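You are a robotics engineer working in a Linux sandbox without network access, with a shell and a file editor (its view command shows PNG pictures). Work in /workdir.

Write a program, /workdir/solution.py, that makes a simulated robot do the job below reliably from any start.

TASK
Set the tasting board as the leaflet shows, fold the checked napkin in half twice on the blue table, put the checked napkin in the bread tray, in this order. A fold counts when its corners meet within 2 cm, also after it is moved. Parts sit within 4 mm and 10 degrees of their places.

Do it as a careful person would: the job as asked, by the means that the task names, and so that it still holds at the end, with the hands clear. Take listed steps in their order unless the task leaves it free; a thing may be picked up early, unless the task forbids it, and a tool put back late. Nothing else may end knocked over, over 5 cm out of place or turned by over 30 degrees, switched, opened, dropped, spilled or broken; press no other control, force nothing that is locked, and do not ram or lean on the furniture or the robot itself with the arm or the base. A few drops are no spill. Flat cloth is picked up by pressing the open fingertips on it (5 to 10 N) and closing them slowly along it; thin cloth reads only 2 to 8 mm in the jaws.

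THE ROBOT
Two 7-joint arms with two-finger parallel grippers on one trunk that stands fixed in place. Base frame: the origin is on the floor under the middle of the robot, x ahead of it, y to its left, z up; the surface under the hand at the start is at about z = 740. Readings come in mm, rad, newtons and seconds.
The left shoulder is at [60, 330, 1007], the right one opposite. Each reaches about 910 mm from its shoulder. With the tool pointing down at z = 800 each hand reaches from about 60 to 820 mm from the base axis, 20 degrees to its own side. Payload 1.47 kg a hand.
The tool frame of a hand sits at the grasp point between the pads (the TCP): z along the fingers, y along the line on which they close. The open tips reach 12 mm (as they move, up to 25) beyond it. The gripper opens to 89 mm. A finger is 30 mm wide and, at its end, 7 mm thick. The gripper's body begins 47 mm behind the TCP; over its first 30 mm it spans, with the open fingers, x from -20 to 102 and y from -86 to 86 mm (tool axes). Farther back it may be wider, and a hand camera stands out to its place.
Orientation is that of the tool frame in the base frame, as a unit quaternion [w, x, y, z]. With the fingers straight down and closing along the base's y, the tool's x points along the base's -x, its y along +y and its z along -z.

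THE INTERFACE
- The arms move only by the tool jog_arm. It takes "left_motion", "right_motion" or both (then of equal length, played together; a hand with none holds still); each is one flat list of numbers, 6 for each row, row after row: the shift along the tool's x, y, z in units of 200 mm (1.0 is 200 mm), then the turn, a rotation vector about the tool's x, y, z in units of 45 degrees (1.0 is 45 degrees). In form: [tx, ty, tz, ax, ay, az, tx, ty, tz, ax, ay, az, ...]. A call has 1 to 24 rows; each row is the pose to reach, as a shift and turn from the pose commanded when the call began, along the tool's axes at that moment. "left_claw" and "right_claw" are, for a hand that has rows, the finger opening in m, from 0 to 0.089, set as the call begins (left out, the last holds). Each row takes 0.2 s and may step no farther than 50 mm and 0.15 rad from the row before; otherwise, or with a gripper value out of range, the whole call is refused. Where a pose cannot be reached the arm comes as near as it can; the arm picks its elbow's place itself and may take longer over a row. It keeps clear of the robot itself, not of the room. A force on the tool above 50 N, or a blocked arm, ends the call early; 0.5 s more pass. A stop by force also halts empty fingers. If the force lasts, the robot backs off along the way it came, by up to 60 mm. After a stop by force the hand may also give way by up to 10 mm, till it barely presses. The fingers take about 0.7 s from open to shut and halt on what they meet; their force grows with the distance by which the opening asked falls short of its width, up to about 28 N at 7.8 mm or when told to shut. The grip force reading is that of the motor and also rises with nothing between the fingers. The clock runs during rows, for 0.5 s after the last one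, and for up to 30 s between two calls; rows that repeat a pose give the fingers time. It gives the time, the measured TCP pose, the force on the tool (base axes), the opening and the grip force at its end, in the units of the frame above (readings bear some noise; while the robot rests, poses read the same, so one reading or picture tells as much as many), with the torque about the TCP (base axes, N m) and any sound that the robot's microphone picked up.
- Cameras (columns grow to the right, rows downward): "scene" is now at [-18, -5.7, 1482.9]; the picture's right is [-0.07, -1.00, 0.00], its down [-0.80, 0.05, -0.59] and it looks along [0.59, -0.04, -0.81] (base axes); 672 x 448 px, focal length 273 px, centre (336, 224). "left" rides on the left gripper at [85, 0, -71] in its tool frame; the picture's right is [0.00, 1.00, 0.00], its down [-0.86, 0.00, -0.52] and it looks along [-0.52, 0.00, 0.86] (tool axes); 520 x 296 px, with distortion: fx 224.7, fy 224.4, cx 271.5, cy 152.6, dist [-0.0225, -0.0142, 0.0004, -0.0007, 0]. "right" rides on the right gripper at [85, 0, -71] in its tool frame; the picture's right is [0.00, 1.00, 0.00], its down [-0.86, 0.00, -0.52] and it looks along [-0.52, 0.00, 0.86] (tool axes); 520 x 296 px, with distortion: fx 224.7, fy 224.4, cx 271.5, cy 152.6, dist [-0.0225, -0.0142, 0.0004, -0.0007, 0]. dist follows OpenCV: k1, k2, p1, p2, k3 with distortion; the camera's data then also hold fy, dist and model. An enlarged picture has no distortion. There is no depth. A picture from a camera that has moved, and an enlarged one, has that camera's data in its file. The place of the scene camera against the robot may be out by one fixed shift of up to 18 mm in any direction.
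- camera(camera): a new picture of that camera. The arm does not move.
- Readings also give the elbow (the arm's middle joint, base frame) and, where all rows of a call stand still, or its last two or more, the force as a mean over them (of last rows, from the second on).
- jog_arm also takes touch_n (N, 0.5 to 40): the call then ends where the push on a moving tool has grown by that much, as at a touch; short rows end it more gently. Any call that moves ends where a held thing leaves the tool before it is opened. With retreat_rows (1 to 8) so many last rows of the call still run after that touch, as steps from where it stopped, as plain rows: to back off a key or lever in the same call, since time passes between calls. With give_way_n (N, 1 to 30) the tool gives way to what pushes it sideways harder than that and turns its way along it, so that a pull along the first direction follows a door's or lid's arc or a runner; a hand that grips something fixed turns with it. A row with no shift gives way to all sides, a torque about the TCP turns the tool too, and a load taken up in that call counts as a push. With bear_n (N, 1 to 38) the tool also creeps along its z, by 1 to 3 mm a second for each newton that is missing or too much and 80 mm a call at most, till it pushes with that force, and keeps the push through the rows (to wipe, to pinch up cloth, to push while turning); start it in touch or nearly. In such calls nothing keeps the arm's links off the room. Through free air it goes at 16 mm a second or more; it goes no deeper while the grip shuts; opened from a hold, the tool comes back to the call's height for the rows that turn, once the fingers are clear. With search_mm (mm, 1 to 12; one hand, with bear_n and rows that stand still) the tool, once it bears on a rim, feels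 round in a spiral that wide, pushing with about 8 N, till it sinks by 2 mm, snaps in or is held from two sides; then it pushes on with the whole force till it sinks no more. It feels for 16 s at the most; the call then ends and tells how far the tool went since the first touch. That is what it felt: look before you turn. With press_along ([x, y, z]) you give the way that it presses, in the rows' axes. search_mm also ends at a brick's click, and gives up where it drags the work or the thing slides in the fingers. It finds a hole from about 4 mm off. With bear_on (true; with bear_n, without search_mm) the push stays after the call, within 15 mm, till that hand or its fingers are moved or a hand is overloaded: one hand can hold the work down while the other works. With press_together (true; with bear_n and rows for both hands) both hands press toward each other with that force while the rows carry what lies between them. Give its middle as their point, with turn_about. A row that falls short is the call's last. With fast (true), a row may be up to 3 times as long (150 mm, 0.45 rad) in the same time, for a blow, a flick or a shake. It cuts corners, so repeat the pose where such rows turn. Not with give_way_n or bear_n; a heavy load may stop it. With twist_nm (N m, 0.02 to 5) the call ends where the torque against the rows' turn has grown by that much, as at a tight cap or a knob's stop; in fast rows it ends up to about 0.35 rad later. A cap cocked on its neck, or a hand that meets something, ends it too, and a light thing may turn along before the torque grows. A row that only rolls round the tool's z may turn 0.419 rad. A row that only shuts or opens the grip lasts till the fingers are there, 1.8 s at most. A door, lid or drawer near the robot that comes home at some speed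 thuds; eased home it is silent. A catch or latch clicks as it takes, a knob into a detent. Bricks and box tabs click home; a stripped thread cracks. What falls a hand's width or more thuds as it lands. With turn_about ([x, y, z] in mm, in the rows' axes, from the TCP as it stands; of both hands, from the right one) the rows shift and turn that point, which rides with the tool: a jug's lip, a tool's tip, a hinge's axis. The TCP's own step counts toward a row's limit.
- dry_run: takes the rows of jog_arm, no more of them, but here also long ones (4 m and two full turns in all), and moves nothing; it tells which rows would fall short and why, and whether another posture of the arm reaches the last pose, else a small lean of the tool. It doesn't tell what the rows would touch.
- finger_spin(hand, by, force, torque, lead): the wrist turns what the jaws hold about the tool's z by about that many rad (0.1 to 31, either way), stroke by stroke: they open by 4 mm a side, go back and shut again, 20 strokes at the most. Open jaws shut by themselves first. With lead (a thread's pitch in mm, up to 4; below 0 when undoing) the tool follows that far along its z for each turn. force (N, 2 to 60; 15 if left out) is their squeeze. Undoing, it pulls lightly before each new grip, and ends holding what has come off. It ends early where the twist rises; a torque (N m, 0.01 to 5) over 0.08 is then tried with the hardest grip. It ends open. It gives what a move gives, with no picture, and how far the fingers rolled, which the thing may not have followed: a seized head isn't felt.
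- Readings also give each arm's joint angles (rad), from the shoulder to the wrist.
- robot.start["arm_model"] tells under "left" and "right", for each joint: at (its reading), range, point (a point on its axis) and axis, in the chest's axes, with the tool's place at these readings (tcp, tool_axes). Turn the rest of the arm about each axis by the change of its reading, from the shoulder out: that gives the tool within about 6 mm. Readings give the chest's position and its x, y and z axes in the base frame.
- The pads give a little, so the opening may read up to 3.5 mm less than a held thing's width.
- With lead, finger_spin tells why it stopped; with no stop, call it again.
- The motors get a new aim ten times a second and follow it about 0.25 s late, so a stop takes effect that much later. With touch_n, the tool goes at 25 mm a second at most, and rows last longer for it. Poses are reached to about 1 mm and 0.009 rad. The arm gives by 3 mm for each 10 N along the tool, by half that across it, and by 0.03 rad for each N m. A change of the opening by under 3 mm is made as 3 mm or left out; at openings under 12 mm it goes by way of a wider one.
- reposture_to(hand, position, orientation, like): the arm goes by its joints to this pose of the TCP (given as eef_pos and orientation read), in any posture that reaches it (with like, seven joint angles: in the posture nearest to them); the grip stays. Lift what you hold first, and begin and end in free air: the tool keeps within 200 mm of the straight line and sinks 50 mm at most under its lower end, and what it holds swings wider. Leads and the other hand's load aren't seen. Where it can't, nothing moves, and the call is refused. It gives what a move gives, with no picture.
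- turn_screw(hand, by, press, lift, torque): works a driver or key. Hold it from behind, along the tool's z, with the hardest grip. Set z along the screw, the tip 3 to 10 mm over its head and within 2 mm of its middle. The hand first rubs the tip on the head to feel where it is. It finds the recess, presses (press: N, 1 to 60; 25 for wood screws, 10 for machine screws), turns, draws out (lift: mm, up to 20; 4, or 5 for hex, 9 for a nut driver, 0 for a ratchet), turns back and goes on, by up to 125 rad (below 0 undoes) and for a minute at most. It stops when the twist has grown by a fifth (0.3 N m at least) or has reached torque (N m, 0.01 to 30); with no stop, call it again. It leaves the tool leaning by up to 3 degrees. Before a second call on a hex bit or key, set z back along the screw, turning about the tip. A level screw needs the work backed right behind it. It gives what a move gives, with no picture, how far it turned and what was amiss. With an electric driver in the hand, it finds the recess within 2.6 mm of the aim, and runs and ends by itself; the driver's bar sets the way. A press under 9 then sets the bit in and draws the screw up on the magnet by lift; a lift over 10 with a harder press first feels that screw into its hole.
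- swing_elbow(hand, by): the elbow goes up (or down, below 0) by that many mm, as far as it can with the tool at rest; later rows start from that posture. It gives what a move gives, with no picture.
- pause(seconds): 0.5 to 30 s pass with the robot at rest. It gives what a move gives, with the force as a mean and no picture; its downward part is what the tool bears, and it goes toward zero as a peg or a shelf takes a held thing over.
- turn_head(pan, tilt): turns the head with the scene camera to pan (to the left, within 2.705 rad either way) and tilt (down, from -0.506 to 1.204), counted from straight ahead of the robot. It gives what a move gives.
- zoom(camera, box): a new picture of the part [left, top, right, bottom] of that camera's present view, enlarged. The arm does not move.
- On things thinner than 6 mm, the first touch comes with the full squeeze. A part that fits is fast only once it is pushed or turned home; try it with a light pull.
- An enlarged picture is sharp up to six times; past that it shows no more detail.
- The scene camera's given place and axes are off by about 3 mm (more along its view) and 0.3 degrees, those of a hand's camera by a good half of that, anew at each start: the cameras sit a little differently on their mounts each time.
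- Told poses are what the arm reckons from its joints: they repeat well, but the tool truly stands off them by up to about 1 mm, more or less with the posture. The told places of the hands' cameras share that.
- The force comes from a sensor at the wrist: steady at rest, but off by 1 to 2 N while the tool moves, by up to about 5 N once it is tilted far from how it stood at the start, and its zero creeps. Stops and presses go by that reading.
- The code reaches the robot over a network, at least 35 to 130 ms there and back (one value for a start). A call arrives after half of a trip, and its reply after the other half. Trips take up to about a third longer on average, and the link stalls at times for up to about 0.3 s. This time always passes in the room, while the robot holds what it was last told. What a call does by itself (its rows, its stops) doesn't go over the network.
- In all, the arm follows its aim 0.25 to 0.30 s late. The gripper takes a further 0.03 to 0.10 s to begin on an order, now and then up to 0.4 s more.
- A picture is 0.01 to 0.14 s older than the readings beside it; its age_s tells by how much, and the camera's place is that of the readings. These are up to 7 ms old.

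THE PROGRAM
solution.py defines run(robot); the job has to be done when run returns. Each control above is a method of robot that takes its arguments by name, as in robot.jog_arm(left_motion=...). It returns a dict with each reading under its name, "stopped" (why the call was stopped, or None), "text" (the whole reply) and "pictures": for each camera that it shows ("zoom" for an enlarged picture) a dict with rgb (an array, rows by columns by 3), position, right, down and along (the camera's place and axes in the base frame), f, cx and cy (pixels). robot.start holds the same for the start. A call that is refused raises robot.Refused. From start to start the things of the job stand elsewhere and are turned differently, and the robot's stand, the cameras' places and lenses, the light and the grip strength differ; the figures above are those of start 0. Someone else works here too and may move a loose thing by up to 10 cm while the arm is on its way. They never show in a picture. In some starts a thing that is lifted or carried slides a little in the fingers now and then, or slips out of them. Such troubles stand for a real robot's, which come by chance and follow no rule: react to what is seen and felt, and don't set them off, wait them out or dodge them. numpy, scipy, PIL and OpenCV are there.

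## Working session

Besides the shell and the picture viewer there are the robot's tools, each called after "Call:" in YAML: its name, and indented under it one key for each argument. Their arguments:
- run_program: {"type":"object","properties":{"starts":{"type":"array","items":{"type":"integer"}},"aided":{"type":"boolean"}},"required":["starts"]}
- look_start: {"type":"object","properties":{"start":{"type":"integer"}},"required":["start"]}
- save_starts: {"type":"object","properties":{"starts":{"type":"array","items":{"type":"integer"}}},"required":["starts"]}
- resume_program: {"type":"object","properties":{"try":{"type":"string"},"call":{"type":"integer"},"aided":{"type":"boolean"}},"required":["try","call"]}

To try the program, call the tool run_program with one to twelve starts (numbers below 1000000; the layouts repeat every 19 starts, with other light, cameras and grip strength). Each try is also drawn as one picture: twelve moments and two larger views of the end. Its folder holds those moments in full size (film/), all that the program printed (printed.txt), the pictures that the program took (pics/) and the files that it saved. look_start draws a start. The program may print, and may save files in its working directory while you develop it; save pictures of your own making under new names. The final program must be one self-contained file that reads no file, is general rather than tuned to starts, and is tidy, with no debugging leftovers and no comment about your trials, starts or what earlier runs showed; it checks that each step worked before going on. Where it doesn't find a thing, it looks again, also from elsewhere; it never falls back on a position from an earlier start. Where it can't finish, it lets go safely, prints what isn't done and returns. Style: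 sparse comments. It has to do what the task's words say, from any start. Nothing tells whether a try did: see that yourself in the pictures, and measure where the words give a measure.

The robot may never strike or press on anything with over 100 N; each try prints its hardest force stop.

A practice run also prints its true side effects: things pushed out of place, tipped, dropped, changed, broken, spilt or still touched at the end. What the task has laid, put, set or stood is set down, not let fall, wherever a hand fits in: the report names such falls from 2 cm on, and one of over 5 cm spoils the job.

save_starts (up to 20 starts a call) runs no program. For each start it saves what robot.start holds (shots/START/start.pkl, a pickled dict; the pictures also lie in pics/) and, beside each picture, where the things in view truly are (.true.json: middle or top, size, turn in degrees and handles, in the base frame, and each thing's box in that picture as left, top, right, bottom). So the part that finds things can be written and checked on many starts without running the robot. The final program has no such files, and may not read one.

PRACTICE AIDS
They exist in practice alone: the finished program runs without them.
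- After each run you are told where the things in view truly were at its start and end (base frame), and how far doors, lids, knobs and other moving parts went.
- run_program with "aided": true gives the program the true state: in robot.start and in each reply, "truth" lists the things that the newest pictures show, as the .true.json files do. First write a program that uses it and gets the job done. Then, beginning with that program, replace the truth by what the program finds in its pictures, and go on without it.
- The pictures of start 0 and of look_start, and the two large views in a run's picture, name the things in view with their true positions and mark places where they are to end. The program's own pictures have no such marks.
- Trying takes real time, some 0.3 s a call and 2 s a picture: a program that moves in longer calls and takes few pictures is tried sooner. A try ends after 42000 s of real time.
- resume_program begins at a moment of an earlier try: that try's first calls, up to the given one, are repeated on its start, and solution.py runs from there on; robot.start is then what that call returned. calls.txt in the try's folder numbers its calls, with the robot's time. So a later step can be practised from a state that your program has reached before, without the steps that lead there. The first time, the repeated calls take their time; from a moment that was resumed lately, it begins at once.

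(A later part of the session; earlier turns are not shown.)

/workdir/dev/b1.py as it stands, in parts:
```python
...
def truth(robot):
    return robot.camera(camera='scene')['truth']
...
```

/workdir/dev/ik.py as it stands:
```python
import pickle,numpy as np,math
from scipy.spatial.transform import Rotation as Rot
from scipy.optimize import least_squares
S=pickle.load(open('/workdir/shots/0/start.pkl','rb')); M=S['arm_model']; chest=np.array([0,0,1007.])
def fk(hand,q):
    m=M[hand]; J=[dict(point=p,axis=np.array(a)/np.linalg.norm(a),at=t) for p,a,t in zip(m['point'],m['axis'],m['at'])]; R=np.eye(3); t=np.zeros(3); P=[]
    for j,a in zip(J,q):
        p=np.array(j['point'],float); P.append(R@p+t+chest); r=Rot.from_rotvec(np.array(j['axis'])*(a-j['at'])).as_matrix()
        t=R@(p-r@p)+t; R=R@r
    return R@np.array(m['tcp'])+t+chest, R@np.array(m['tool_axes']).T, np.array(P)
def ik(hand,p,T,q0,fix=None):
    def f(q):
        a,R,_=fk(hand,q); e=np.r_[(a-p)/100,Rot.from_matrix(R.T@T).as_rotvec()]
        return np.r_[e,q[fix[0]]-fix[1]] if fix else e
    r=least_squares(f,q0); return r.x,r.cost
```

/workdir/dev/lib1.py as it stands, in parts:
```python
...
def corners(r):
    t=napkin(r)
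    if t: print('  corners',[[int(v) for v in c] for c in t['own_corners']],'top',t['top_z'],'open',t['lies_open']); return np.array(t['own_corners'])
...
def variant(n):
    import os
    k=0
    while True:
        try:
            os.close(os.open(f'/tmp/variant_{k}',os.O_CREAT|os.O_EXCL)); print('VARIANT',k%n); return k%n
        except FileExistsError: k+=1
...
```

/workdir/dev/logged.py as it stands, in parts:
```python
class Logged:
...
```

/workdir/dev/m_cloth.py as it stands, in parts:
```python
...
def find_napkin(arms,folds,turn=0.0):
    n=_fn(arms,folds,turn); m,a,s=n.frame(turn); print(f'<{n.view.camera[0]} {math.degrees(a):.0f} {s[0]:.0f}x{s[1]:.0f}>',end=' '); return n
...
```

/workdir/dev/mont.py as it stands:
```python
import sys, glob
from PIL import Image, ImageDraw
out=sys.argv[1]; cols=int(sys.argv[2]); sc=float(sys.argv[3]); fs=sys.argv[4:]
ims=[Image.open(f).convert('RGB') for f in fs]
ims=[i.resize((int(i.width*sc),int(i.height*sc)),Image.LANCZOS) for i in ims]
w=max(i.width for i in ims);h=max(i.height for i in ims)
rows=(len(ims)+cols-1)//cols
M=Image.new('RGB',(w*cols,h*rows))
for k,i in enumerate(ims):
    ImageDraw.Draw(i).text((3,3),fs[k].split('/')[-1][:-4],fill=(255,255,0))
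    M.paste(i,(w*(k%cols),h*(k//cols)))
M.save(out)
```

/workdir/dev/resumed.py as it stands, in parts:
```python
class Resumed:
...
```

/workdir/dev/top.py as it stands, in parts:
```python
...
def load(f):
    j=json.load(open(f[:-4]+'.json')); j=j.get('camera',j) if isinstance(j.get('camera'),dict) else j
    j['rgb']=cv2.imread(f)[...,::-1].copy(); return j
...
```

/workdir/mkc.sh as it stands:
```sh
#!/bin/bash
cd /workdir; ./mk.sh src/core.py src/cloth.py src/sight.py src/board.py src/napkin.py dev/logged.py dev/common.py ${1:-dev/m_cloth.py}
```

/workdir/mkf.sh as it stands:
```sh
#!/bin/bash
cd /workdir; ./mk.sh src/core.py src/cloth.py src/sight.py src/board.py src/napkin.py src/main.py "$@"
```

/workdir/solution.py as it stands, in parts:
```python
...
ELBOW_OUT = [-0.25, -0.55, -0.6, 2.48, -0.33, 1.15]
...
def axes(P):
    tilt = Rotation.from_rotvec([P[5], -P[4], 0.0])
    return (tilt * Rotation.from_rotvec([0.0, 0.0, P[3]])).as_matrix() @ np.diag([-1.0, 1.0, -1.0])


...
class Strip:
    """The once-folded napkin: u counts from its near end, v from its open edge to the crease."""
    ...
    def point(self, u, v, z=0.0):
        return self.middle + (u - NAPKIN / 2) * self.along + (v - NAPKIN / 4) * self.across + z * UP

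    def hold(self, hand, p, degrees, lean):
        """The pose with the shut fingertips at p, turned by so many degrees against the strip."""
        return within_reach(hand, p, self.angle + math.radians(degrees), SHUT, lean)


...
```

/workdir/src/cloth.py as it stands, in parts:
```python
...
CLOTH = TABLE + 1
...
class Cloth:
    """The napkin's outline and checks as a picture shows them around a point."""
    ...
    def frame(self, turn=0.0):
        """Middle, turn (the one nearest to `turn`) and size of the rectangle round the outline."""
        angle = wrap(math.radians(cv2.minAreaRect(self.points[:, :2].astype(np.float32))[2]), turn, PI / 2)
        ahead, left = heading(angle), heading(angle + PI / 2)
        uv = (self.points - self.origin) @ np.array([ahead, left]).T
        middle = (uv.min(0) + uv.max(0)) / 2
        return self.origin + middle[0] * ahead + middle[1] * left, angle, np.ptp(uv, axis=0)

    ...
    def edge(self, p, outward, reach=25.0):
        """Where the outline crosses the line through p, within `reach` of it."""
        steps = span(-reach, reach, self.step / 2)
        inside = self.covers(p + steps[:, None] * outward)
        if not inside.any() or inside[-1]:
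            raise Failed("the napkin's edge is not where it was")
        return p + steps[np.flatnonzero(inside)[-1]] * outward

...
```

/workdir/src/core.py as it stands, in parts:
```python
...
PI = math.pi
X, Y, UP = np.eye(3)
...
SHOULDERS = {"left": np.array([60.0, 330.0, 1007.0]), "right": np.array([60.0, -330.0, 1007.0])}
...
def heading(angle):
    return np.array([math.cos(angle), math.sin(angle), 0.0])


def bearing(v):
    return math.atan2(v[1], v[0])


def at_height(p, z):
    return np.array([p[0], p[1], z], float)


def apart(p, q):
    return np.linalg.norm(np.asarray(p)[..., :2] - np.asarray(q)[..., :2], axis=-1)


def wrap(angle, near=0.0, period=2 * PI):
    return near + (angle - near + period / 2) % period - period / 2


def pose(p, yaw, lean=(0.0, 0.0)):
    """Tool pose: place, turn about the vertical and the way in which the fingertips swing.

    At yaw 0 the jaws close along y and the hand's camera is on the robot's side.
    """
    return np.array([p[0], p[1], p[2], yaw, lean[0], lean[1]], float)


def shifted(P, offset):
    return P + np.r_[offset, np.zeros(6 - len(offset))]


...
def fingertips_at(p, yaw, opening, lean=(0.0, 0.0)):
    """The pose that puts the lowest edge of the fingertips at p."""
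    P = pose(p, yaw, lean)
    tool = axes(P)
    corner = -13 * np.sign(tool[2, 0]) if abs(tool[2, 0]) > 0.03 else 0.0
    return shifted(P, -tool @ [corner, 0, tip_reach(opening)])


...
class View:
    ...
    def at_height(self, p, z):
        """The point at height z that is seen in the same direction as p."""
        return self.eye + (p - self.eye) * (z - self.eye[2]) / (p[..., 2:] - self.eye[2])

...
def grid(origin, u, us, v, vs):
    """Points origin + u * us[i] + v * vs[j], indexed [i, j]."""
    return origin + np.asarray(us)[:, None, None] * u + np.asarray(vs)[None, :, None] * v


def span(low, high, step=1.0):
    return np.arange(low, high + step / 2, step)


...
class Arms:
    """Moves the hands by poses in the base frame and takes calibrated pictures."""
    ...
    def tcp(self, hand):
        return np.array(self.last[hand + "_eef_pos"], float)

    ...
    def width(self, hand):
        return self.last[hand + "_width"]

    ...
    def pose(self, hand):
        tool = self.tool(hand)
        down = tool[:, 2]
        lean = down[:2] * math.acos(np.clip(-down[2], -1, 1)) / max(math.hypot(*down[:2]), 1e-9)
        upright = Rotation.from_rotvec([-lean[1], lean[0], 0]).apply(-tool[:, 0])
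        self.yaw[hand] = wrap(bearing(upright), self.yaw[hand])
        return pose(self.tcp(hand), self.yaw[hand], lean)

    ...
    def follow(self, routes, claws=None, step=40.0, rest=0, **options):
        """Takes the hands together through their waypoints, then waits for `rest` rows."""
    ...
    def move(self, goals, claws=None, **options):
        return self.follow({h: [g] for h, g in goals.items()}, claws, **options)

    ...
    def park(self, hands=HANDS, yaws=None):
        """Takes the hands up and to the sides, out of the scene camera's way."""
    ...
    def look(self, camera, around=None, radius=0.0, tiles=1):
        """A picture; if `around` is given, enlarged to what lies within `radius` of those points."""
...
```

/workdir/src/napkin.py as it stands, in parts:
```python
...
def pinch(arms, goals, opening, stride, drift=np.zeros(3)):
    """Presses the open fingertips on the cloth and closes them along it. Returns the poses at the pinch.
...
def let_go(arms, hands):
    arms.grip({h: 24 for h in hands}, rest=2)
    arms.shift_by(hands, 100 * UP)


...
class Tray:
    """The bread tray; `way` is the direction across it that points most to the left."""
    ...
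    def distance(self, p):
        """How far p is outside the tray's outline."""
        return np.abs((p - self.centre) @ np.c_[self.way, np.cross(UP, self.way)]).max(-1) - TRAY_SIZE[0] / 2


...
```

```bash
cd /workdir && cat > dev/m_tow.py <<'EOF'


def tow2(start, turn, tray, entry, low, high):
    way = heading(bearing(tray.way) + entry)
    middle, yaw, route = start[:3] - 110 * heading(turn), start[3] - turn, []
    for _ in range(300):
        rest = tray.centre - 25 * way - middle
        ahead, aside = rest @ way, rest @ np.cross(UP, way)
        if ahead < 2:
            break
        turn += np.clip(bearing(way) + math.atan2(aside, max(35, 0.35 * ahead)) - turn, -0.078, 0.078)
        middle = middle + 5 * heading(turn)
        hand = middle + 110 * heading(turn)
        z = start[2] + min(np.interp(ahead, [5, 50], [15, high]), np.interp(tray.distance(hand), [45, 90], [high, low]))
        route.append(pose(at_height(hand, z), yaw + turn))
    return route[::-4][::-1]
def C(robot,a):
    c=corners(robot)[[1,2,0,3]]; I=lambda v:np.round(v).astype(int).tolist()
    s=round(max(np.linalg.norm(p-q) for p in c for q in c)); c=c[:3]-c[3]
    return f"{I(c@heading(a))}{I(c@heading(a-PI/2))}={s}".replace(' ','')
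def pinch_off(arms, spot, inward, yaw, off, bite):
    opening=bite+8; spot=at_height(spot, CLOTH + 6); cam=-heading(yaw)
    over=lambda p,t=0.0: fingertips_at(p, yaw+t, opening)
    spot=spot-off*cam
    arms.follow({L: [over(spot + 120 * UP), over(spot + 60 * UP)]}, {L: opening}, rest=2)
    close = Cloth(arms.look(L), spot, 110, 0.5)
    ends = [close.edge(spot + s * cam, -inward, 15) for s in (-5, 55)]
    turn = wrap(bearing(ends[1] - ends[0]) - bearing(cam)); inward = heading(bearing(inward) + turn)
    goal = over(at_height(ends[0] + 5 * cam + (bite - opening / 2) * inward, CLOTH + 1), turn)
    return pinch(arms, {L: goal}, opening, 12, inward)[L], inward
def carry2(robot,arms,a,off,bite,slant,entry,low,high):
    arms.park(yaws={L: 1.5 * PI})
    tray=Tray(arms.look('scene')); middle, a, size = find_napkin(arms, 2, a).frame(a)
    print((off,bite,slant,entry,low,high),C(robot,a))
    base,inward=pinch_off(arms,middle-heading(a)*size[0]/2,heading(a),a+1.5*PI,off,bite)
    print(arms.width(L),C(robot,a),end=' ')
    route=tow2(base,bearing(inward)+PI+math.radians(slant),tray,math.radians(entry),low,high)
    rim = max(1, int(np.argmax([tray.distance(P[:3]) < 45 for P in route])))
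    for part in (route[:rim],route[rim:rim+4],route[rim+4:rim+8],route[rim+8:]):
        arms.follow({L:part},step=20); print(arms.width(L),C(robot,arms.pose(L)[3]+PI/2),end=' ')
        if PICS: arms.look('scene',arms.tcp(L)-[0,80,60],170)
    let_go(arms,[L]); a=arms.pose(L)[3]+PI/2; arms.park()
    n=Cloth(arms.look('scene',at_height(tray.centre,750),170),at_height(tray.centre,752),200); m,b,s=n.frame(a)
    print('END',C(robot,b),'turn',round(math.degrees(wrap(b-bearing(tray.way),0,PI/2))),'out',round(tray.distance(n.points).max()),'size',s.round())
PICS=True
def run(robot):
    r=Logged(Resumed(robot)); arms=Arms(r)
    carry2(r,arms,PI/4,*V[variant(len(V))])
V=[(60,21,28,15,20,55),(45,21,15,0,20,50)]
EOF
rm -f /tmp/variant_*; ./mkc.sh dev/m_tow.py; sed -n 45,56p runs/087_start18/calls.txt | cut -c1-150
```

```text
45 87.5 s zoom
46 87.6 s camera
47 91.0 s jog_arm
48 91.0 s camera
49 91.6 s camera
50 91.8 s zoom
51 96.7 s jog_arm
52 96.8 s camera
53 97.8 s jog_arm
54 99.2 s jog_arm
55 100.7 s jog_arm
56 101.4 s jog_arm
```

Call:
resume_program:
  try: "087_start18"
  call: 50
  aided: true

```text
start 18: the program crashed; ended at 100 s after 11 calls; force stops 0; side effects: none; picture: runs/094_start18/film.png
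truly, at the start (base frame, mm): beer tasting board middle [626.0, -311.0, 751.0], turned -85.0 degrees; tasting glass middle [494.0, -225.0, 784.0], turned 0.0 degrees; wheat beer card middle [370.0, -358.0, 770.0], turned -90.0 degrees; tasting glass middle [292.0, -270.0, 784.0], turned 32.0 degrees; pale beer card middle [370.0, -226.0, 770.0], turned -90.0 degrees; tasting glass middle [502.0, -345.0, 784.0], turned 157.0 degrees; amber beer card middle [370.0, -424.0, 770.0], turned -90.0 degrees; tasting glass middle [429.0, -526.0, 784.0], turned 22.0 degrees; hoppy beer card middle [370.0, -292.0, 770.0], turned -90.0 degrees; checked napkin middle [563.0, 48.0, 741.0], its own corners [[376.0, 233.0, 741.0], [381.0, -130.0, 741.0], [733.0, -128.0, 760.0], [735.0, 231.0, 741.0]], 100% lying open; blue table top [645.0, 20.0, 740.0], turned -90.0 degrees; bread tray top [642.0, 448.0, 745.0], turned -93.0 degrees
truly, at the end (base frame, mm): beer tasting board middle [626.0, -311.0, 751.0], turned -85.0 degrees; tasting glass middle [494.0, -225.0, 784.0], turned 0.0 degrees; wheat beer card middle [370.0, -358.0, 770.0], turned -90.0 degrees; tasting glass middle [292.0, -270.0, 784.0], turned 32.0 degrees; pale beer card middle [370.0, -226.0, 770.0], turned -90.0 degrees; tasting glass middle [502.0, -345.0, 784.0], turned 157.0 degrees; amber beer card middle [370.0, -424.0, 770.0], turned -90.0 degrees; tasting glass middle [429.0, -526.0, 784.0], turned 22.0 degrees; hoppy beer card middle [370.0, -292.0, 770.0], turned -90.0 degrees; checked napkin middle [556.0, 52.0, 744.0], its own corners [[550.0, 182.0, 742.0], [553.0, 169.0, 743.0], [540.0, 169.0, 747.0], [547.0, 171.0, 741.0]], 27% lying open; blue table top [645.0, 20.0, 740.0], turned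 -90.0 degrees; leaflet middle [841.0, -299.0, 873.0], turned -84.0 degrees
(60, 21, 28, 15, 20, 55) [2,-6,10][6,-4,-5]=17
Traceback (most recent call last):
  File "solution.py", line 1595, in run
    carry2(r,arms,PI/4,*V[variant(len(V))])
    ~~~~~~^^^^^^^^^^^^^^^^^^^^^^^^^^^^^^^^^
  File "solution.py", line 1582, in carry2
    base,inward=pinch_off(arms,middle-heading(a)*size[0]/2,heading(a),a+1.5*PI,off,bite)
                ~~~~~~~~~^^^^^^^^^^^^^^^^^^^^^^^^^^^^^^^^^^^^^^^^^^^^^^^^^^^^^^^^^^^^^^^
  File "solution.py", line 1574, in pinch_off
    ends = [close.edge(spot + s * cam, -inward, 15) for s in (-5, 55)]
            ~~~~~~~~~~^^^^^^^^^^^^^^^^^^^^^^^^^^^^^
  File "solution.py", line 435, in edge
    raise Failed("the napkin's edge is not where it was")
<run_path>.Failed: the napkin's edge is not where it was
```

```bash
cd /workdir && python3 - <<'EOF'
s=open('dev/m_tow.py').read()
s=s.replace("""    carry2(r,arms,PI/4,""","""    t=truth(r,'bread tray'); arms.shift['scene']=at_height(np.array(t.get('top') or t['centre'])-Tray(arms.look('scene')).centre,0)
    carry2(r,arms,PI/4,""").replace("-inward, 15)","-inward, 30)")
open('dev/m_tow.py','w').write(s)
EOF
rm -f /tmp/variant_*; ./mkc.sh dev/m_tow.py
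```

```text
(no output)
```

Call:
resume_program:
  try: "087_start18"
  call: 50
  aided: true

```text
start 18: the program ran to its end; ended at 135 s after 40 calls; force stops 0; side effects: none; picture: runs/095_start18/film.png
truly, at the start (base frame, mm): beer tasting board middle [626.0, -311.0, 751.0], turned -85.0 degrees; tasting glass middle [494.0, -225.0, 784.0], turned 0.0 degrees; wheat beer card middle [370.0, -358.0, 770.0], turned -90.0 degrees; tasting glass middle [292.0, -270.0, 784.0], turned 32.0 degrees; pale beer card middle [370.0, -226.0, 770.0], turned -90.0 degrees; tasting glass middle [502.0, -345.0, 784.0], turned 157.0 degrees; amber beer card middle [370.0, -424.0, 770.0], turned -90.0 degrees; tasting glass middle [429.0, -526.0, 784.0], turned 22.0 degrees; hoppy beer card middle [370.0, -292.0, 770.0], turned -90.0 degrees; checked napkin middle [563.0, 48.0, 741.0], its own corners [[376.0, 233.0, 741.0], [381.0, -130.0, 741.0], [733.0, -128.0, 760.0], [735.0, 231.0, 741.0]], 100% lying open; blue table top [645.0, 20.0, 740.0], turned -90.0 degrees; bread tray top [642.0, 448.0, 745.0], turned -93.0 degrees
truly, at the end (base frame, mm): beer tasting board middle [626.0, -311.0, 751.0], turned -85.0 degrees; tasting glass middle [494.0, -225.0, 784.0], turned 0.0 degrees; wheat beer card middle [370.0, -358.0, 770.0], turned -90.0 degrees; tasting glass middle [292.0, -270.0, 784.0], turned 32.0 degrees; pale beer card middle [370.0, -226.0, 770.0], turned -90.0 degrees; tasting glass middle [502.0, -345.0, 784.0], turned 157.0 degrees; amber beer card middle [370.0, -424.0, 770.0], turned -90.0 degrees; tasting glass middle [429.0, -526.0, 784.0], turned 22.0 degrees; hoppy beer card middle [370.0, -292.0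, 770.0], turned -90.0 degrees; checked napkin middle [652.0, 443.0, 748.0], its own corners [[693.0, 324.0, 760.0], [687.0, 329.0, 755.0], [698.0, 337.0, 754.0], [696.0, 330.0, 746.0]], 27% lying open; blue table top [645.0, 20.0, 740.0], turned -90.0 degrees; bread tray top [642.0, 448.0, 745.0], turned -93.0 degrees; domed lid middle [530.0, 885.0, 748.0], turned -90.0 degrees
(60, 21, 28, 15, 20, 55) [2,-6,10][6,-4,-5]=17
2.9 [3,-5,11][5,-5,-5]=17 2.9 [3,-6,11][7,-2,-4]=17 2.9 [3,-6,11][6,-3,-5]=18 2.9 [2,-6,12][6,-3,-3]=18 2.9 [4,-7,7][8,0,1]=16 END [5,-7,7][8,1,0]=16 turn -23 out -1 size [199. 185.]
```

```bash
cd /workdir && ls runs/095_start18/pics/*zoom*png; python3 dev/mont.py pics/m.png 3 0.62 $(ls runs/095_start18/pics/*zoom*png | tail -5)
```

```text
runs/095_start18/pics/065_zoom.png
runs/095_start18/pics/075_zoom.png
runs/095_start18/pics/094_zoom.png
runs/095_start18/pics/097_zoom.png
runs/095_start18/pics/100_zoom.png
runs/095_start18/pics/103_zoom.png
runs/095_start18/pics/107_zoom.png
```

View /workdir/pics/m.png

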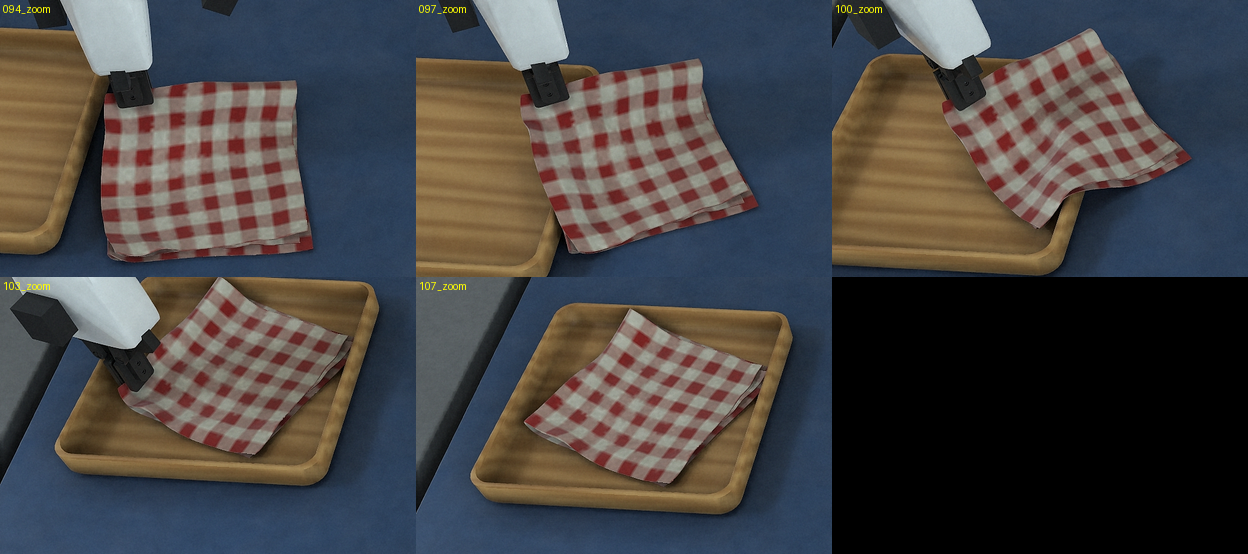

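```bash
cd /workdir; grep -v "camera\|zoom" runs/087_start3/log.txt | tail -22 | cut -c1-230; cat runs/087_start3/printed.txt; ls runs/087_start3/film
```

```text
27 jog_ar park<second_fold | l [260.2, 598.2, 961.8] F[0.1, 0.0, -0.1] w24.5
30 jog_ar take_open_corner<second_fold | r [409.1, -52.2, 866.6] F[0.3, 0.0, -0.1] w2.2
31 jog_ar take_open_corner<second_fold | l [261.0, -54.7, 803.8] F[0.2, 0.2, -0.2] w85.0
32 jog_ar take_open_corner<second_fold | l [305.8, -55.3, 776.7] F[0.1, 0.1, 0.0] w85.0
33 jog_ar grip<take_open_corner<second_fold | l [305.8, -55.3, 776.7] F[0.1, 0.1, 0.0] w60.1
34 jog_ar grip<take_open_corner<second_fold | l [305.8, -55.3, 776.7] F[0.2, 0.1, 0.1] w40.0
35 jog_ar grip<take_open_corner<second_fold | l [305.8, -55.3, 776.7] F[0.1, 0.2, 0.0] w20.2
36 jog_ar grip<take_open_corner<second_fold | l [305.8, -55.3, 776.7] F[0.1, 0.1, -0.1] w2.5
37 jog_ar grip<take_open_corner<second_fold | l [305.8, -55.3, 776.7] F[0.1, 0.1, 0.0] w2.5
38 jog_ar second_fold | l [341.7, -29.7, 823.3] F[0.3, 0.0, -0.4] w2.5 | r [446.4, -67.0, 876.3] F[0.1, -0.6, -0.1] w2.2
39 jog_ar make_safe | l [343.1, -29.0, 795.5] F[1.0, -0.6, 0.7] w2.5 STOP stopped in row 2 (left hand): the force on the tool changed by as much
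40 jog_ar grip<make_safe | l [342.1, -29.8, 795.6] F[0.1, 0.1, 0.0] w16.6
41 jog_ar make_safe | l [341.7, -28.8, 851.5] F[0.0, -0.2, -0.4] w16.6 STOP stopped in row 2 (left hand): the arm was blocked; the commanded pose 
42 jog_ar make_safe | r [445.7, -66.1, 773.7] F[0.0, -0.8, 1.2] w2.2 STOP stopped in row 4 (right hand): the force on the tool changed by as muc
43 jog_ar grip<make_safe | r [445.6, -66.1, 773.9] F[0.0, -0.5, 0.4] w15.8
44 jog_ar make_safe | r [445.6, -66.0, 774.0] F[0.2, -0.5, 0.3] w15.8 STOP stopped in row 1 (left hand): the arm was blocked (arm near the robot'
45 jog_ar park<second_fold | l [341.8, -28.7, 851.6] F[-0.1, 0.2, -0.1] w16.6 | r [445.5, -66.3, 795.1] F[0.2, -0.4, -0.2] w15.8
46 jog_ar make_safe | l [341.9, -25.1, 853.9] F[-0.1, 0.0, -0.2] w16.6 STOP stopped in row 1 (left hand): the arm was blocked (forearm on the robo
47 jog_ar make_safe | r [445.6, -67.0, 915.1] F[0.2, -0.6, -0.8] w15.8
48 jog_ar park<second_fold | l [341.9, -25.2, 853.7] F[-0.3, 0.1, -0.2] w16.6 | r [445.6, -66.5, 915.3] F[0.1, -0.5, -0.2] w15.8
49 jog_ar make_safe | l [342.3, -23.8, 861.7] F[0.0, 0.0, -0.2] w16.6 STOP stopped in row 1 (left hand): the arm was blocked (forearm on the robo
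50 jog_ar make_safe | r [445.5, -66.2, 915.5] F[0.0, -0.5, -0.2] w15.8
<s -0 378x377> 2.5 2.2 [460.   5.]
BITE 18
<s 45 374x192> 2.5 2.2 the right arm does not reach [595.  51. 835.]; trying again
the left arm does not reach [260. 600. 960.]; trying again
FAILED the left arm does not reach [260. 600. 960.]
00_0s.png
01_5s.png
02_10s.png
03_16s.png
04_31s.png
05_36s.png
06_45s.png
07_53s.png
08_65s.png
09_70s.png
10_84s.png
11_87s.png
```

View /workdir/runs/087_start3/film.png

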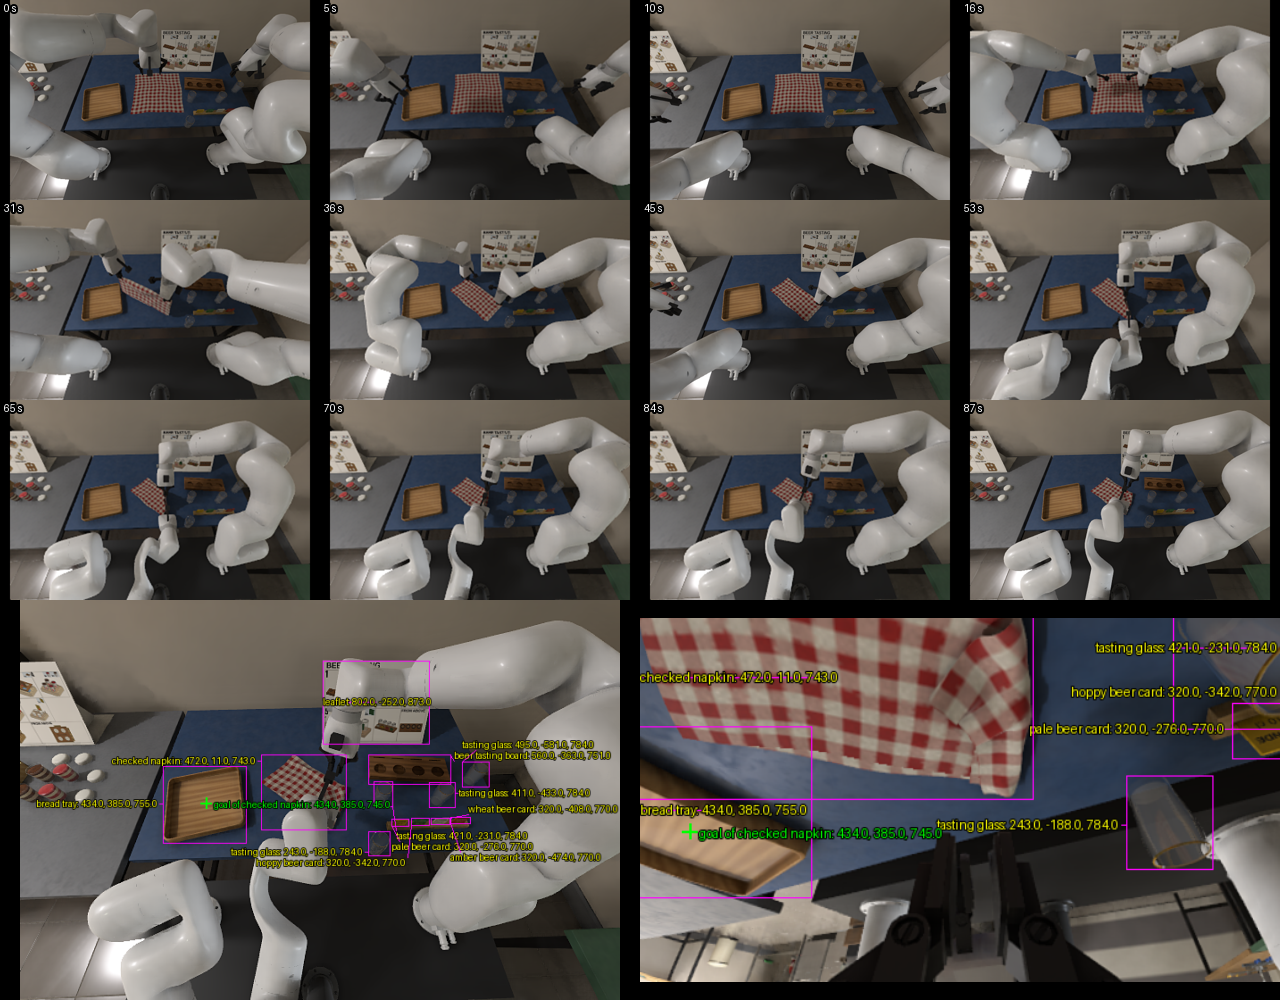

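```bash
cd /workdir && ./mkf.sh >/dev/null; cp solution.py /tmp/sol.py; cat > /tmp/k1.py <<'EOF'
import sys; sys.path[:0]=['/tmp','/workdir/dev']
from sol import *
from ik import fk,ik,M
np.set_printoptions(precision=2,suppress=True,linewidth=200)
print(np.array(M['left']['range']).T)
P=pose([260,600,960],PI); q,_=ik('left',P[:3],axes(P),np.array(ELBOW_OUT+[0.]),(0,ELBOW_OUT[0])); print('park',q,fk('left',q)[2][3].round())
def track(q,A,B,n=30):
    for t in np.linspace(0,1,n):
        P=A+t*(B-A); q,c=ik('left',P[:3],axes(P),q)
    return q
for mid,ang in (((460,5),45),((480,-75),45),((500,0),33),((460,120),45)):
    strip=Strip(np.array([*mid,741.]),math.radians(ang))
    foot, hinge, left = strip.point(10, 0), heading(strip.angle - PI / 4), heading(strip.angle + PI / 4)
    raised=lambda u,v,s: foot + Rotation.from_rotvec(-s * PI / 2 * hinge).apply(strip.point(u, v) - foot)
    goal = strip.hold(L, raised(31, 52, 1) - 4 * left, 135, hinge)
    q1=track(q,P,goal); print(mid,ang,'tracked',q1,'elbow',fk('left',q1)[2][3].round(),'wrist',fk('left',q1)[2][5].round())
    for sgn in (1,-1):
        q2=q1.copy()
        for k in range(1,13):
            q2,c=ik('left',goal[:3],axes(goal),q2,(2,q1[2]+sgn*0.1*k))
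            if k%4==0: print('   ',q2,fk('left',q2)[2][3].round(),round(c,4))
EOF
python3 /tmp/k1.py
```

```text
[[-3.05 -2.02 -3.05 -0.05 -3.05 -1.66 -3.05]
 [ 3.05  2.06  3.05  3.16  3.05  3.11  3.05]]
park [-0.25 -0.55 -0.6   2.48 -0.33  1.15 -0.64] [ -61.  330. 1279.]
(460, 5) 45 tracked [-0.52 -1.12  1.97  2.5  -0.07  0.17  1.78] elbow [-152.  153. 1117.] wrist [108.  19. 923.]
    [-0.92 -1.08  2.37  1.96  2.49 -0.55 -0.8 ] [ -79.   89. 1112.] 0.0
    [-1.23 -0.89  2.77  2.05  1.95 -0.78 -0.38] [ -10.   80. 1153.] 0.0
    [-1.6  -0.84  3.17  2.08  1.7  -1.04 -0.26] [  66.   77. 1164.] 0.0
    [-0.63 -1.8   1.57  2.05 -1.92 -0.81  3.81] [-140.  119.  940.] 0.0
    [-0.76 -2.41  1.17  2.08 -1.46 -1.37  3.71] [-59. 149. 803.] 0.0
    [-1.06 -2.65  0.77  2.06 -1.28 -1.64  3.78] [  9. 163. 766.] 0.0
(480, -75) 45 tracked [-0.69 -1.21  2.01  2.2   0.07  0.3   1.63] elbow [-127.  114. 1091.] wrist [122. -60. 913.]
    [-1.13 -0.71  2.41  2.11 -1.1   0.61  2.42] [  -2.  115. 1203.] 0.0
    [-1.49 -0.59  2.81  2.09 -1.33  0.82  2.52] [  60.  125. 1223.] 0.0
    [-1.85 -0.57  3.21  2.08 -1.47  1.    2.55] [ 112.  135. 1226.] 0.0
    [-0.41 -2.31  1.61  2.08  1.56  1.13  0.8 ] [-118.  196.  809.] 0.0
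    [-0.56 -2.83  1.21  2.09  1.89  1.62  0.87] [ -4. 232. 733.] 0.0
    [-0.9  -2.97  0.81  2.1   2.    1.75  0.91] [ 36. 239. 725.] 0.0
(500, 0) 33 tracked [-0.63 -1.14  2.06  2.68  0.24 -0.28  1.39] elbow [-137.  130. 1106.] wrist [143.  91. 898.]
    [-0.94 -0.91  2.46  2.51  1.22 -0.51  0.36] [ -65.  103. 1153.] 0.0
    [-1.38 -0.76  2.86  2.45  1.27 -0.83  0.12] [  30.   94. 1185.] 0.0
    [-1.81 -0.74  3.26  2.42  1.22 -1.08 -0.02] [ 111.   99. 1188.] 0.0
    [-0.57 -1.66  1.66  2.49 -1.26 -0.6   2.92] [-158.  129.  976.] 0.0
    [-0.71 -2.62  1.26  2.37 -1.09 -1.43  3.41] [-27. 188. 760.] 0.0
    [-1.05 -2.85  0.86  2.34 -0.98 -1.63  3.56] [ 35. 208. 737.] 0.0
(460, 120) 45 tracked [-0.23 -2.05 -1.12  4.27 -1.85  0.79  1.19] elbow [-215.  315.  893.] wrist [ 84. 130. 886.]
    [-1.18 -0.71 -0.72  4.25 -4.2   0.64  2.32] [ -33.  195. 1255.] 0.0
    [-1.57 -0.57 -0.32  4.27 -4.47  0.82  2.4 ] [  44.  215. 1281.] 0.0
    [-1.96 -0.54  0.08  4.27 -4.64  0.97  2.43] [ 104.  234. 1285.] 0.0
    [-0.1  -3.   -1.5   4.35 -1.1   1.73  1.16] [  9. 378. 718.] 0.0127
    [-0.26 -3.91 -1.92  4.21 -0.29  1.92  1.63] [256. 433. 808.] 0.0
    [-0.8  -3.46 -2.32  4.24 -0.78  1.73  1.38] [120. 447. 740.] 0.0
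```

```bash
cd /workdir && cat > /tmp/k2.py <<'EOF'
import sys,json,glob; sys.path[:0]=['/tmp','/workdir/dev']
from sol import *
def rect(p,c,yaw,size):
    d=p[...,:2]-np.array(c[:2]); a=math.radians(yaw)
    e=np.stack([abs(d@heading(a)[:2])-size[0]/2,abs(d@heading(a+PI/2)[:2])-size[1]/2])
    return np.where(e.max(0)>0,np.linalg.norm(np.maximum(e,0),axis=0),e.max(0))
for s in range(19):
    T=json.load(open(glob.glob(f'shots/{s}/pics/*scene*.true.json')[0])); T=T if isinstance(T,list) else T['things']
    o={t['name']:t for t in T}; c=lambda n:o[n].get('centre') or o[n]['top']
    cards=np.array([t['centre'] for t in T if 'card' in t['name']])
    out=f"{s} tab{c('blue table')[0]-350:.0f} rack({cards[:,0].mean():.0f},{cards[:,1].max()+38:.0f})n{len(cards)}"
    for ang in (35,45,55):
        S=Strip(grid(CLOTH*UP,X,span(440,620,5),Y,span(-160,200,5)).reshape(-1,3),math.radians(ang))
        cov=lambda vs:np.array([S.point(u,v) for u in span(0,375,15) for v in vs])
        p=cov(span(-45,195,15))
        free=np.min([rect(p,c('bread tray'),o['bread tray']['yaw'],(265,265)),rect(p,c('beer tasting board'),o['beer tasting board']['yaw'],(300,115)),rect(p,[cards[:,0].mean(),cards[:,1].max()-99],90,(275,40))],0).min(0)
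        tab=-rect(cov([-5,185]),c('blue table'),90,(1220,700)).max(0)
        cr=np.maximum(25-tab,0)+np.maximum(25-free,0)
        re=apart(S.point(352,151),SHOULDERS[R])
        i=np.argmin(3*cr+np.maximum(re-700,0)+apart(S.middle,[480,-40])/10)
        j=np.argmin(3*cr+np.maximum(re-760,0)+apart(S.middle,[530,-60])/5)
        out+=f" | {ang}: {S.middle[i,:2].astype(int)} r{re[i]:.0f} c{cr[i]:.0f} {S.middle[j,:2].astype(int)} r{re[j]:.0f}"
    print(out)
EOF
python3 /tmp/k2.py
```

```text
0 tab295 rack(370,-237)n4 | 35: [525 -70] r711 c0 [530 -60] r720 | 45: [515 -70] r706 c0 [530 -60] r724 | 55: [505 -65] r700 c0 [530 -60] r724
1 tab195 rack(270,-138)n4 | 35: [450  15] r689 c0 [465  25] r707 | 45: [440  10] r687 c0 [450  20] r701 | 55: [440  20] r698 c0 [445  25] r705
2 tab295 rack(370,-288)n4 | 35: [ 525 -100] r699 c0 [525 -85] r705 | 45: [515 -85] r699 c0 [525 -75] r713 | 55: [505 -65] r700 c0 [530 -60] r724
3 tab245 rack(320,-238)n4 | 35: [480 -40] r685 c0 [525 -45] r723 | 45: [480 -40] r691 c0 [505 -35] r715 | 55: [475 -40] r689 c0 [485 -30] r703
4 tab245 rack(320,-188)n4 | 35: [485 -35] r692 c0 [525 -50] r720 | 45: [480 -35] r694 c0 [515 -50] r716 | 55: [480 -35] r696 c0 [510 -50] r712
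5 tab295 rack(370,-238)n4 | 35: [525 -70] r711 c0 [530 -60] r720 | 45: [515 -70] r706 c0 [530 -60] r724 | 55: [505 -65] r700 c0 [530 -60] r724
6 tab245 rack(320,-288)n4 | 35: [480 -40] r685 c0 [530 -60] r720 | 45: [485 -45] r693 c0 [530 -60] r724 | 55: [480 -55] r684 c0 [530 -60] r724
7 tab295 rack(370,-137)n4 | 35: [530  20] r759 c0 [535  15] r761 | 45: [515  30] r759 c0 [520  25] r760 | 55: [505  35] r758 c0 [510  30] r759
8 tab245 rack(320,-188)n4 | 35: [485 -35] r692 c0 [515 -35] r718 | 45: [480 -35] r694 c0 [505 -35] r715 | 55: [480 -35] r696 c0 [495 -30] r711
9 tab195 rack(270,-138)n4 | 35: [480 -40] r685 c0 [515 -45] r714 | 45: [480 -35] r694 c0 [505 -35] r715 | 55: [465 -10] r698 c0 [490 -25] r710
10 tab295 rack(370,-137)n4 | 35: [530  20] r759 c0 [555 -15] r763 | 45: [515  30] r759 c0 [520  25] r760 | 55: [505  35] r758 c0 [510  30] r759
11 tab245 rack(320,-288)n4 | 35: [485 -45] r687 c0 [530 -60] r720 | 45: [480 -65] r678 c0 [530 -60] r724 | 55: [495 -75] r686 c0 [530 -70] r719
12 tab245 rack(320,-138)n4 | 35: [485  10] r716 c0 [525 -40] r725 | 45: [465  30] r719 c0 [520 -25] r733 | 55: [465  25] r720 c0 [515  -5] r742
13 tab345 rack(420,-137)n4 | 35: [575  30] r803 c0 [580  20] r802 | 45: [565  30] r801 c0 [565  30] r801 | 55: [555  35] r797 c0 [555  35] r797
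14 tab295 rack(370,-87)n4 | 35: [535  65] r788 c0 [540  55] r786 | 45: [515  80] r789 c0 [530  65] r792 | 55: [505  85] r790 c0 [510  80] r790
15 tab295 rack(370,-137)n4 | 35: [530  20] r759 c0 [535  15] r761 | 45: [515  30] r759 c0 [520  25] r760 | 55: [515  25] r759 c1 [515  25] r759
16 tab295 rack(370,-187)n4 | 35: [525 -20] r734 c0 [530 -25] r736 | 45: [515 -15] r734 c0 [515 -10] r737 | 55: [500   5] r735 c1 [505  15] r745
17 tab345 rack(420,-187)n4 | 35: [575 -20] r778 c0 [575 -20] r778 | 45: [565 -20] r774 c0 [565 -20] r774 | 55: [550 -15] r765 c2 [550 -15] r765
18 tab295 rack(370,-188)n4 | 35: [525 -25] r732 c1 [530 -25] r736 | 45: [515 -20] r731 c0 [515 -20] r731 | 55: [500 -15] r724 c1 [505 -10] r731
```

```bash
cd /workdir && cat > dev/m_kin.py <<'EOF'


def run(robot):
    arms=Arms(robot); arms.park()
    def show(t): print(' ',t,str(np.round(arms.last['left_joint angles'],1).tolist()).replace(' ',''),np.round(arms.last['left_elbow']).astype(int).tolist(),end='')
    for mid,mode in (((450,20),1),((450,20),2),((530,65),1),((530,-60),1),((515,30),0),((450,20),0)):
        strip=Strip(np.array([*mid,755.])); print('\n',mid,mode,end='')
        foot, hinge, left = strip.point(10, 0), heading(strip.angle - PI / 4), heading(strip.angle + PI / 4)
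        raised=lambda u,v,s: foot + Rotation.from_rotvec(-s * PI / 2 * hinge).apply(strip.point(u, v) - foot)
        goal = strip.hold(L, raised(31, 52, 1) - 4 * left, 135, hinge)
        before = shifted(goal, -55 * axes(goal)[:, 2])
        approach = [pose(at_height(before[:3] + 40 * hinge + 190 * left, 900), goal[3]), shifted(before, 40 * left + 50 * UP), before]
        if mode==2: approach[:1]=[pose([560,200,900],PI),shifted(before,170*left+120*hinge+60*UP)]
        try:
            for P in approach[:-1]:
                arms.move({L:P}); show('w')
                if mode==1: arms.last=robot.swing_elbow(hand=L,by=300); show('s')
            arms.follow({L:[before,goal]}); show('g')
            along, across = strip.along, strip.across
            corner = [(110, 49, 100, 0.55, 0), (200, 49, 125, 0.5, 0), (280, 49, 95, 0.45, 0.15), (343, 49, 18, 0.45, 0.25)]
            W=[strip.hold(L, strip.point(*p), 90, lean * across - back * along) for *p, lean, back in corner]
            arms.follow({L:W[:1]},step=20); show('f'); arms.follow({L:W[1:]},step=20); show('e')
            arms.park([L])
        except Failed as e: print(e,arms.last['text'][:400]); show('x'); break
EOF
./mkc.sh dev/m_kin.py
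```

```text
(no output)
```

Call:
run_program:
  starts: [11]
  aided: true

```text
start 11: the program ran to its end; ended at 154 s after 53 calls; force stops 0; side effects: none; picture: runs/096_start11/film.png
truly, at the start (base frame, mm): beer tasting board middle [638.0, -420.0, 751.0], turned -88.0 degrees; tasting glass middle [423.0, -342.0, 784.0], turned 39.0 degrees; wheat beer card middle [320.0, -458.0, 770.0], turned -90.0 degrees; tasting glass middle [270.0, -293.0, 784.0], turned 65.0 degrees; pale beer card middle [320.0, -326.0, 770.0], turned -90.0 degrees; tasting glass middle [250.0, -419.0, 784.0], turned -108.0 degrees; amber beer card middle [320.0, -524.0, 770.0], turned -90.0 degrees; tasting glass middle [407.0, -505.0, 784.0], turned 98.0 degrees; hoppy beer card middle [320.0, -392.0, 770.0], turned -90.0 degrees; checked napkin middle [496.0, -57.0, 740.0], its own corners [[314.0, 133.0, 741.0], [309.0, -230.0, 741.0], [669.0, -241.0, 741.0], [673.0, 122.0, 741.0]], 100% lying open; blue table top [595.0, -80.0, 740.0], turned -90.0 degrees; bread tray top [525.0, 330.0, 745.0], turned -78.0 degrees; bread tray middle [525.0, 330.0, 755.0], turned -78.0 degrees
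truly, at the end (base frame, mm): beer tasting board middle [638.0, -420.0, 751.0], turned -88.0 degrees; tasting glass middle [423.0, -342.0, 784.0], turned 39.0 degrees; wheat beer card middle [320.0, -458.0, 770.0], turned -90.0 degrees; tasting glass middle [270.0, -293.0, 784.0], turned 65.0 degrees; pale beer card middle [320.0, -326.0, 770.0], turned -90.0 degrees; tasting glass middle [250.0, -419.0, 784.0], turned -108.0 degrees; amber beer card middle [320.0, -524.0, 770.0], turned -90.0 degrees; tasting glass middle [407.0, -505.0, 784.0], turned 98.0 degrees; hoppy beer card middle [320.0, -392.0, 770.0], turned -90.0 degrees; checked napkin middle [496.0, -57.0, 740.0], its own corners [[314.0, 133.0, 741.0], [309.0, -230.0, 741.0], [669.0, -241.0, 741.0], [673.0, 122.0, 741.0]], 100% lying open; blue table top [595.0, -80.0, 740.0], turned -90.0 degrees; bread tray top [523.0, 336.0, 745.0], turned -77.0 degrees; domed lid middle [480.0, 785.0, 748.0], turned -90.0 degrees; strawberry tiramisu cup middle [480.0, 875.0, 770.0], turned -50.0 degrees; domed lid middle [570.0, 785.0, 748.0], turned -90.0 degrees; bread tray middle [523.0, 336.0, 755.0], turned -77.0 degrees

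 (450, 20) 1  w [0.2,-0.6,0.5,2.7,0.3,1.0,0.4] [-69, 327, 1275]  s [0.3,-0.6,0.3,2.7,0.2,1.0,0.5] [-55, 351, 1281]  w [0.0,-1.0,1.6,2.8,0.1,0.4,1.6] [-193, 286, 1157]  s [0.2,-0.2,1.3,2.7,-1.2,0.9,2.4] [3, 292, 1297]  g [0.4,0.6,1.0,2.4,-1.7,1.4,2.7] [204, 216, 1241]  f [0.8,-0.1,-0.1,2.8,-0.4,-0.0,0.4] [70, 326, 1304]  e [1.1,0.5,-1.0,2.2,1.4,0.9,-1.6] [176, 197, 1247]
 (450, 20) 2  w [-0.1,0.2,0.4,2.0,-0.1,1.0,0.3] [178, 323, 1280]  w [0.2,-0.4,0.6,2.9,-1.8,0.5,2.5] [-33, 319, 1290]  w [0.4,-0.1,1.1,2.6,-1.2,1.0,2.5] [34, 290, 1301]  g [0.5,0.5,0.9,2.4,-1.7,1.3,2.7] [189, 213, 1248]  f [0.8,-0.1,-0.1,2.7,-0.3,-0.0,0.3] [69, 326, 1304]  e [1.1,0.5,-1.0,2.2,1.4,0.9,-1.6] [176, 200, 1248]
 (530, 65) 1  w [-0.2,-0.4,0.6,2.6,0.3,0.9,0.2] [-16, 288, 1292]  s [0.0,-0.4,0.4,2.6,0.2,0.9,0.3] [-8, 312, 1296]  w [-0.2,-1.0,1.6,2.9,0.2,0.1,1.3] [-175, 226, 1158]  s [0.1,-0.3,1.0,2.7,-1.4,0.7,2.4] [-2, 292, 1296]  g [0.2,0.5,1.0,2.5,-1.9,1.2,2.6] [213, 261, 1253]  f [-1.1,0.4,1.6,2.5,-1.1,0.2,0.7] [154, 399, 1281]  e [-1.0,1.1,1.2,2.0,-0.9,0.7,-0.3] [240, 541, 1114]
 (530, -60) 1  w [0.5,-0.1,0.2,2.4,0.0,0.9,0.7] [67, 315, 1304]  s [0.5,-0.1,0.2,2.4,0.0,0.9,0.7] [67, 315, 1304]  w [0.7,0.3,0.7,2.3,-1.5,1.1,2.4] [128, 234, 1280]  s [0.7,0.3,0.7,2.3,-1.5,1.1,2.4] [128, 234, 1280]  g [0.8,0.6,0.5,2.1,-1.7,1.2,2.5] [188, 172, 1225]  f [-0.0,0.3,0.7,2.3,-0.9,0.2,0.7] [177, 296, 1279]  e [-0.6,0.9,1.0,1.9,-0.5,0.4,-0.2] [288, 436, 1166]
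 (515, 30) 0  w [-0.1,-0.4,0.6,2.6,0.3,0.9,0.3] [-16, 293, 1292]  w [-0.2,-1.1,1.7,2.8,0.3,0.2,1.3] [-185, 225, 1139]  g [-0.7,-1.0,1.9,2.5,-0.9,0.1,2.4] [-91, 126, 1163]  f [-1.4,-0.6,1.7,2.3,-1.7,-0.7,1.7] [82, 161, 1251]  e [-2.6,-1.1,2.2,1.5,-1.7,-1.3,1.6] [317, 220, 1110]
 (450, 20) 0  w [1.5,-0.8,-0.8,2.7,-0.6,1.1,1.2] [89, 511, 1242]  w [1.6,-0.1,-0.1,2.6,-1.3,1.1,2.5] [63, 295, 1303]  g [1.5,0.3,-0.1,2.4,-1.5,0.9,2.7] [78, 189, 1269]  f [1.3,-0.2,-0.6,2.7,-0.8,0.0,0.7] [88, 340, 1303]  e [2.2,-0.7,-2.0,2.3,-0.4,0.3,-0.4] [218, 480, 1210]
```

```bash
cd /workdir; cat runs/087_start12/printed.txt; cut -c1-200 runs/087_start12/log.txt; ls runs/087_start12/pics | grep png
```

```text
<s -2 379x372> FAILED the napkin is not where it was
1 jog_ar park<first_fold | l [260.6, 599.3, 960.4] F[0.0, 0.0, -0.2] w88.8 | r [258.9, -600.1, 960.7] F[0.0, -0.2, -0.1] w88.8
2 repost park<first_fold
3 camera look<find<find_napkin<find_napkin
4 zoom look<outline<find<find_napkin
5 camera look<first_fold
6 jog_ar middle_line<first_fold | l [470.9, 264.5, 891.3] F[0.0, 0.0, 0.1] w88.8 | r [462.3, -89.6, 890.8] F[-0.2, 0.2, -0.4] w88.8
7 zoom look<calibrate_hand<middle_line<first_fold
8 camera look<middle_line<first_fold
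9 zoom look<calibrate_hand<middle_line<first_fold
10 camera look<middle_line<first_fold
000_left.png
000_right.png
000_scene.png
004_scene.png
005_zoom.png
006_scene.png
008_zoom.png
009_left.png
011_zoom.png
012_right.png
```

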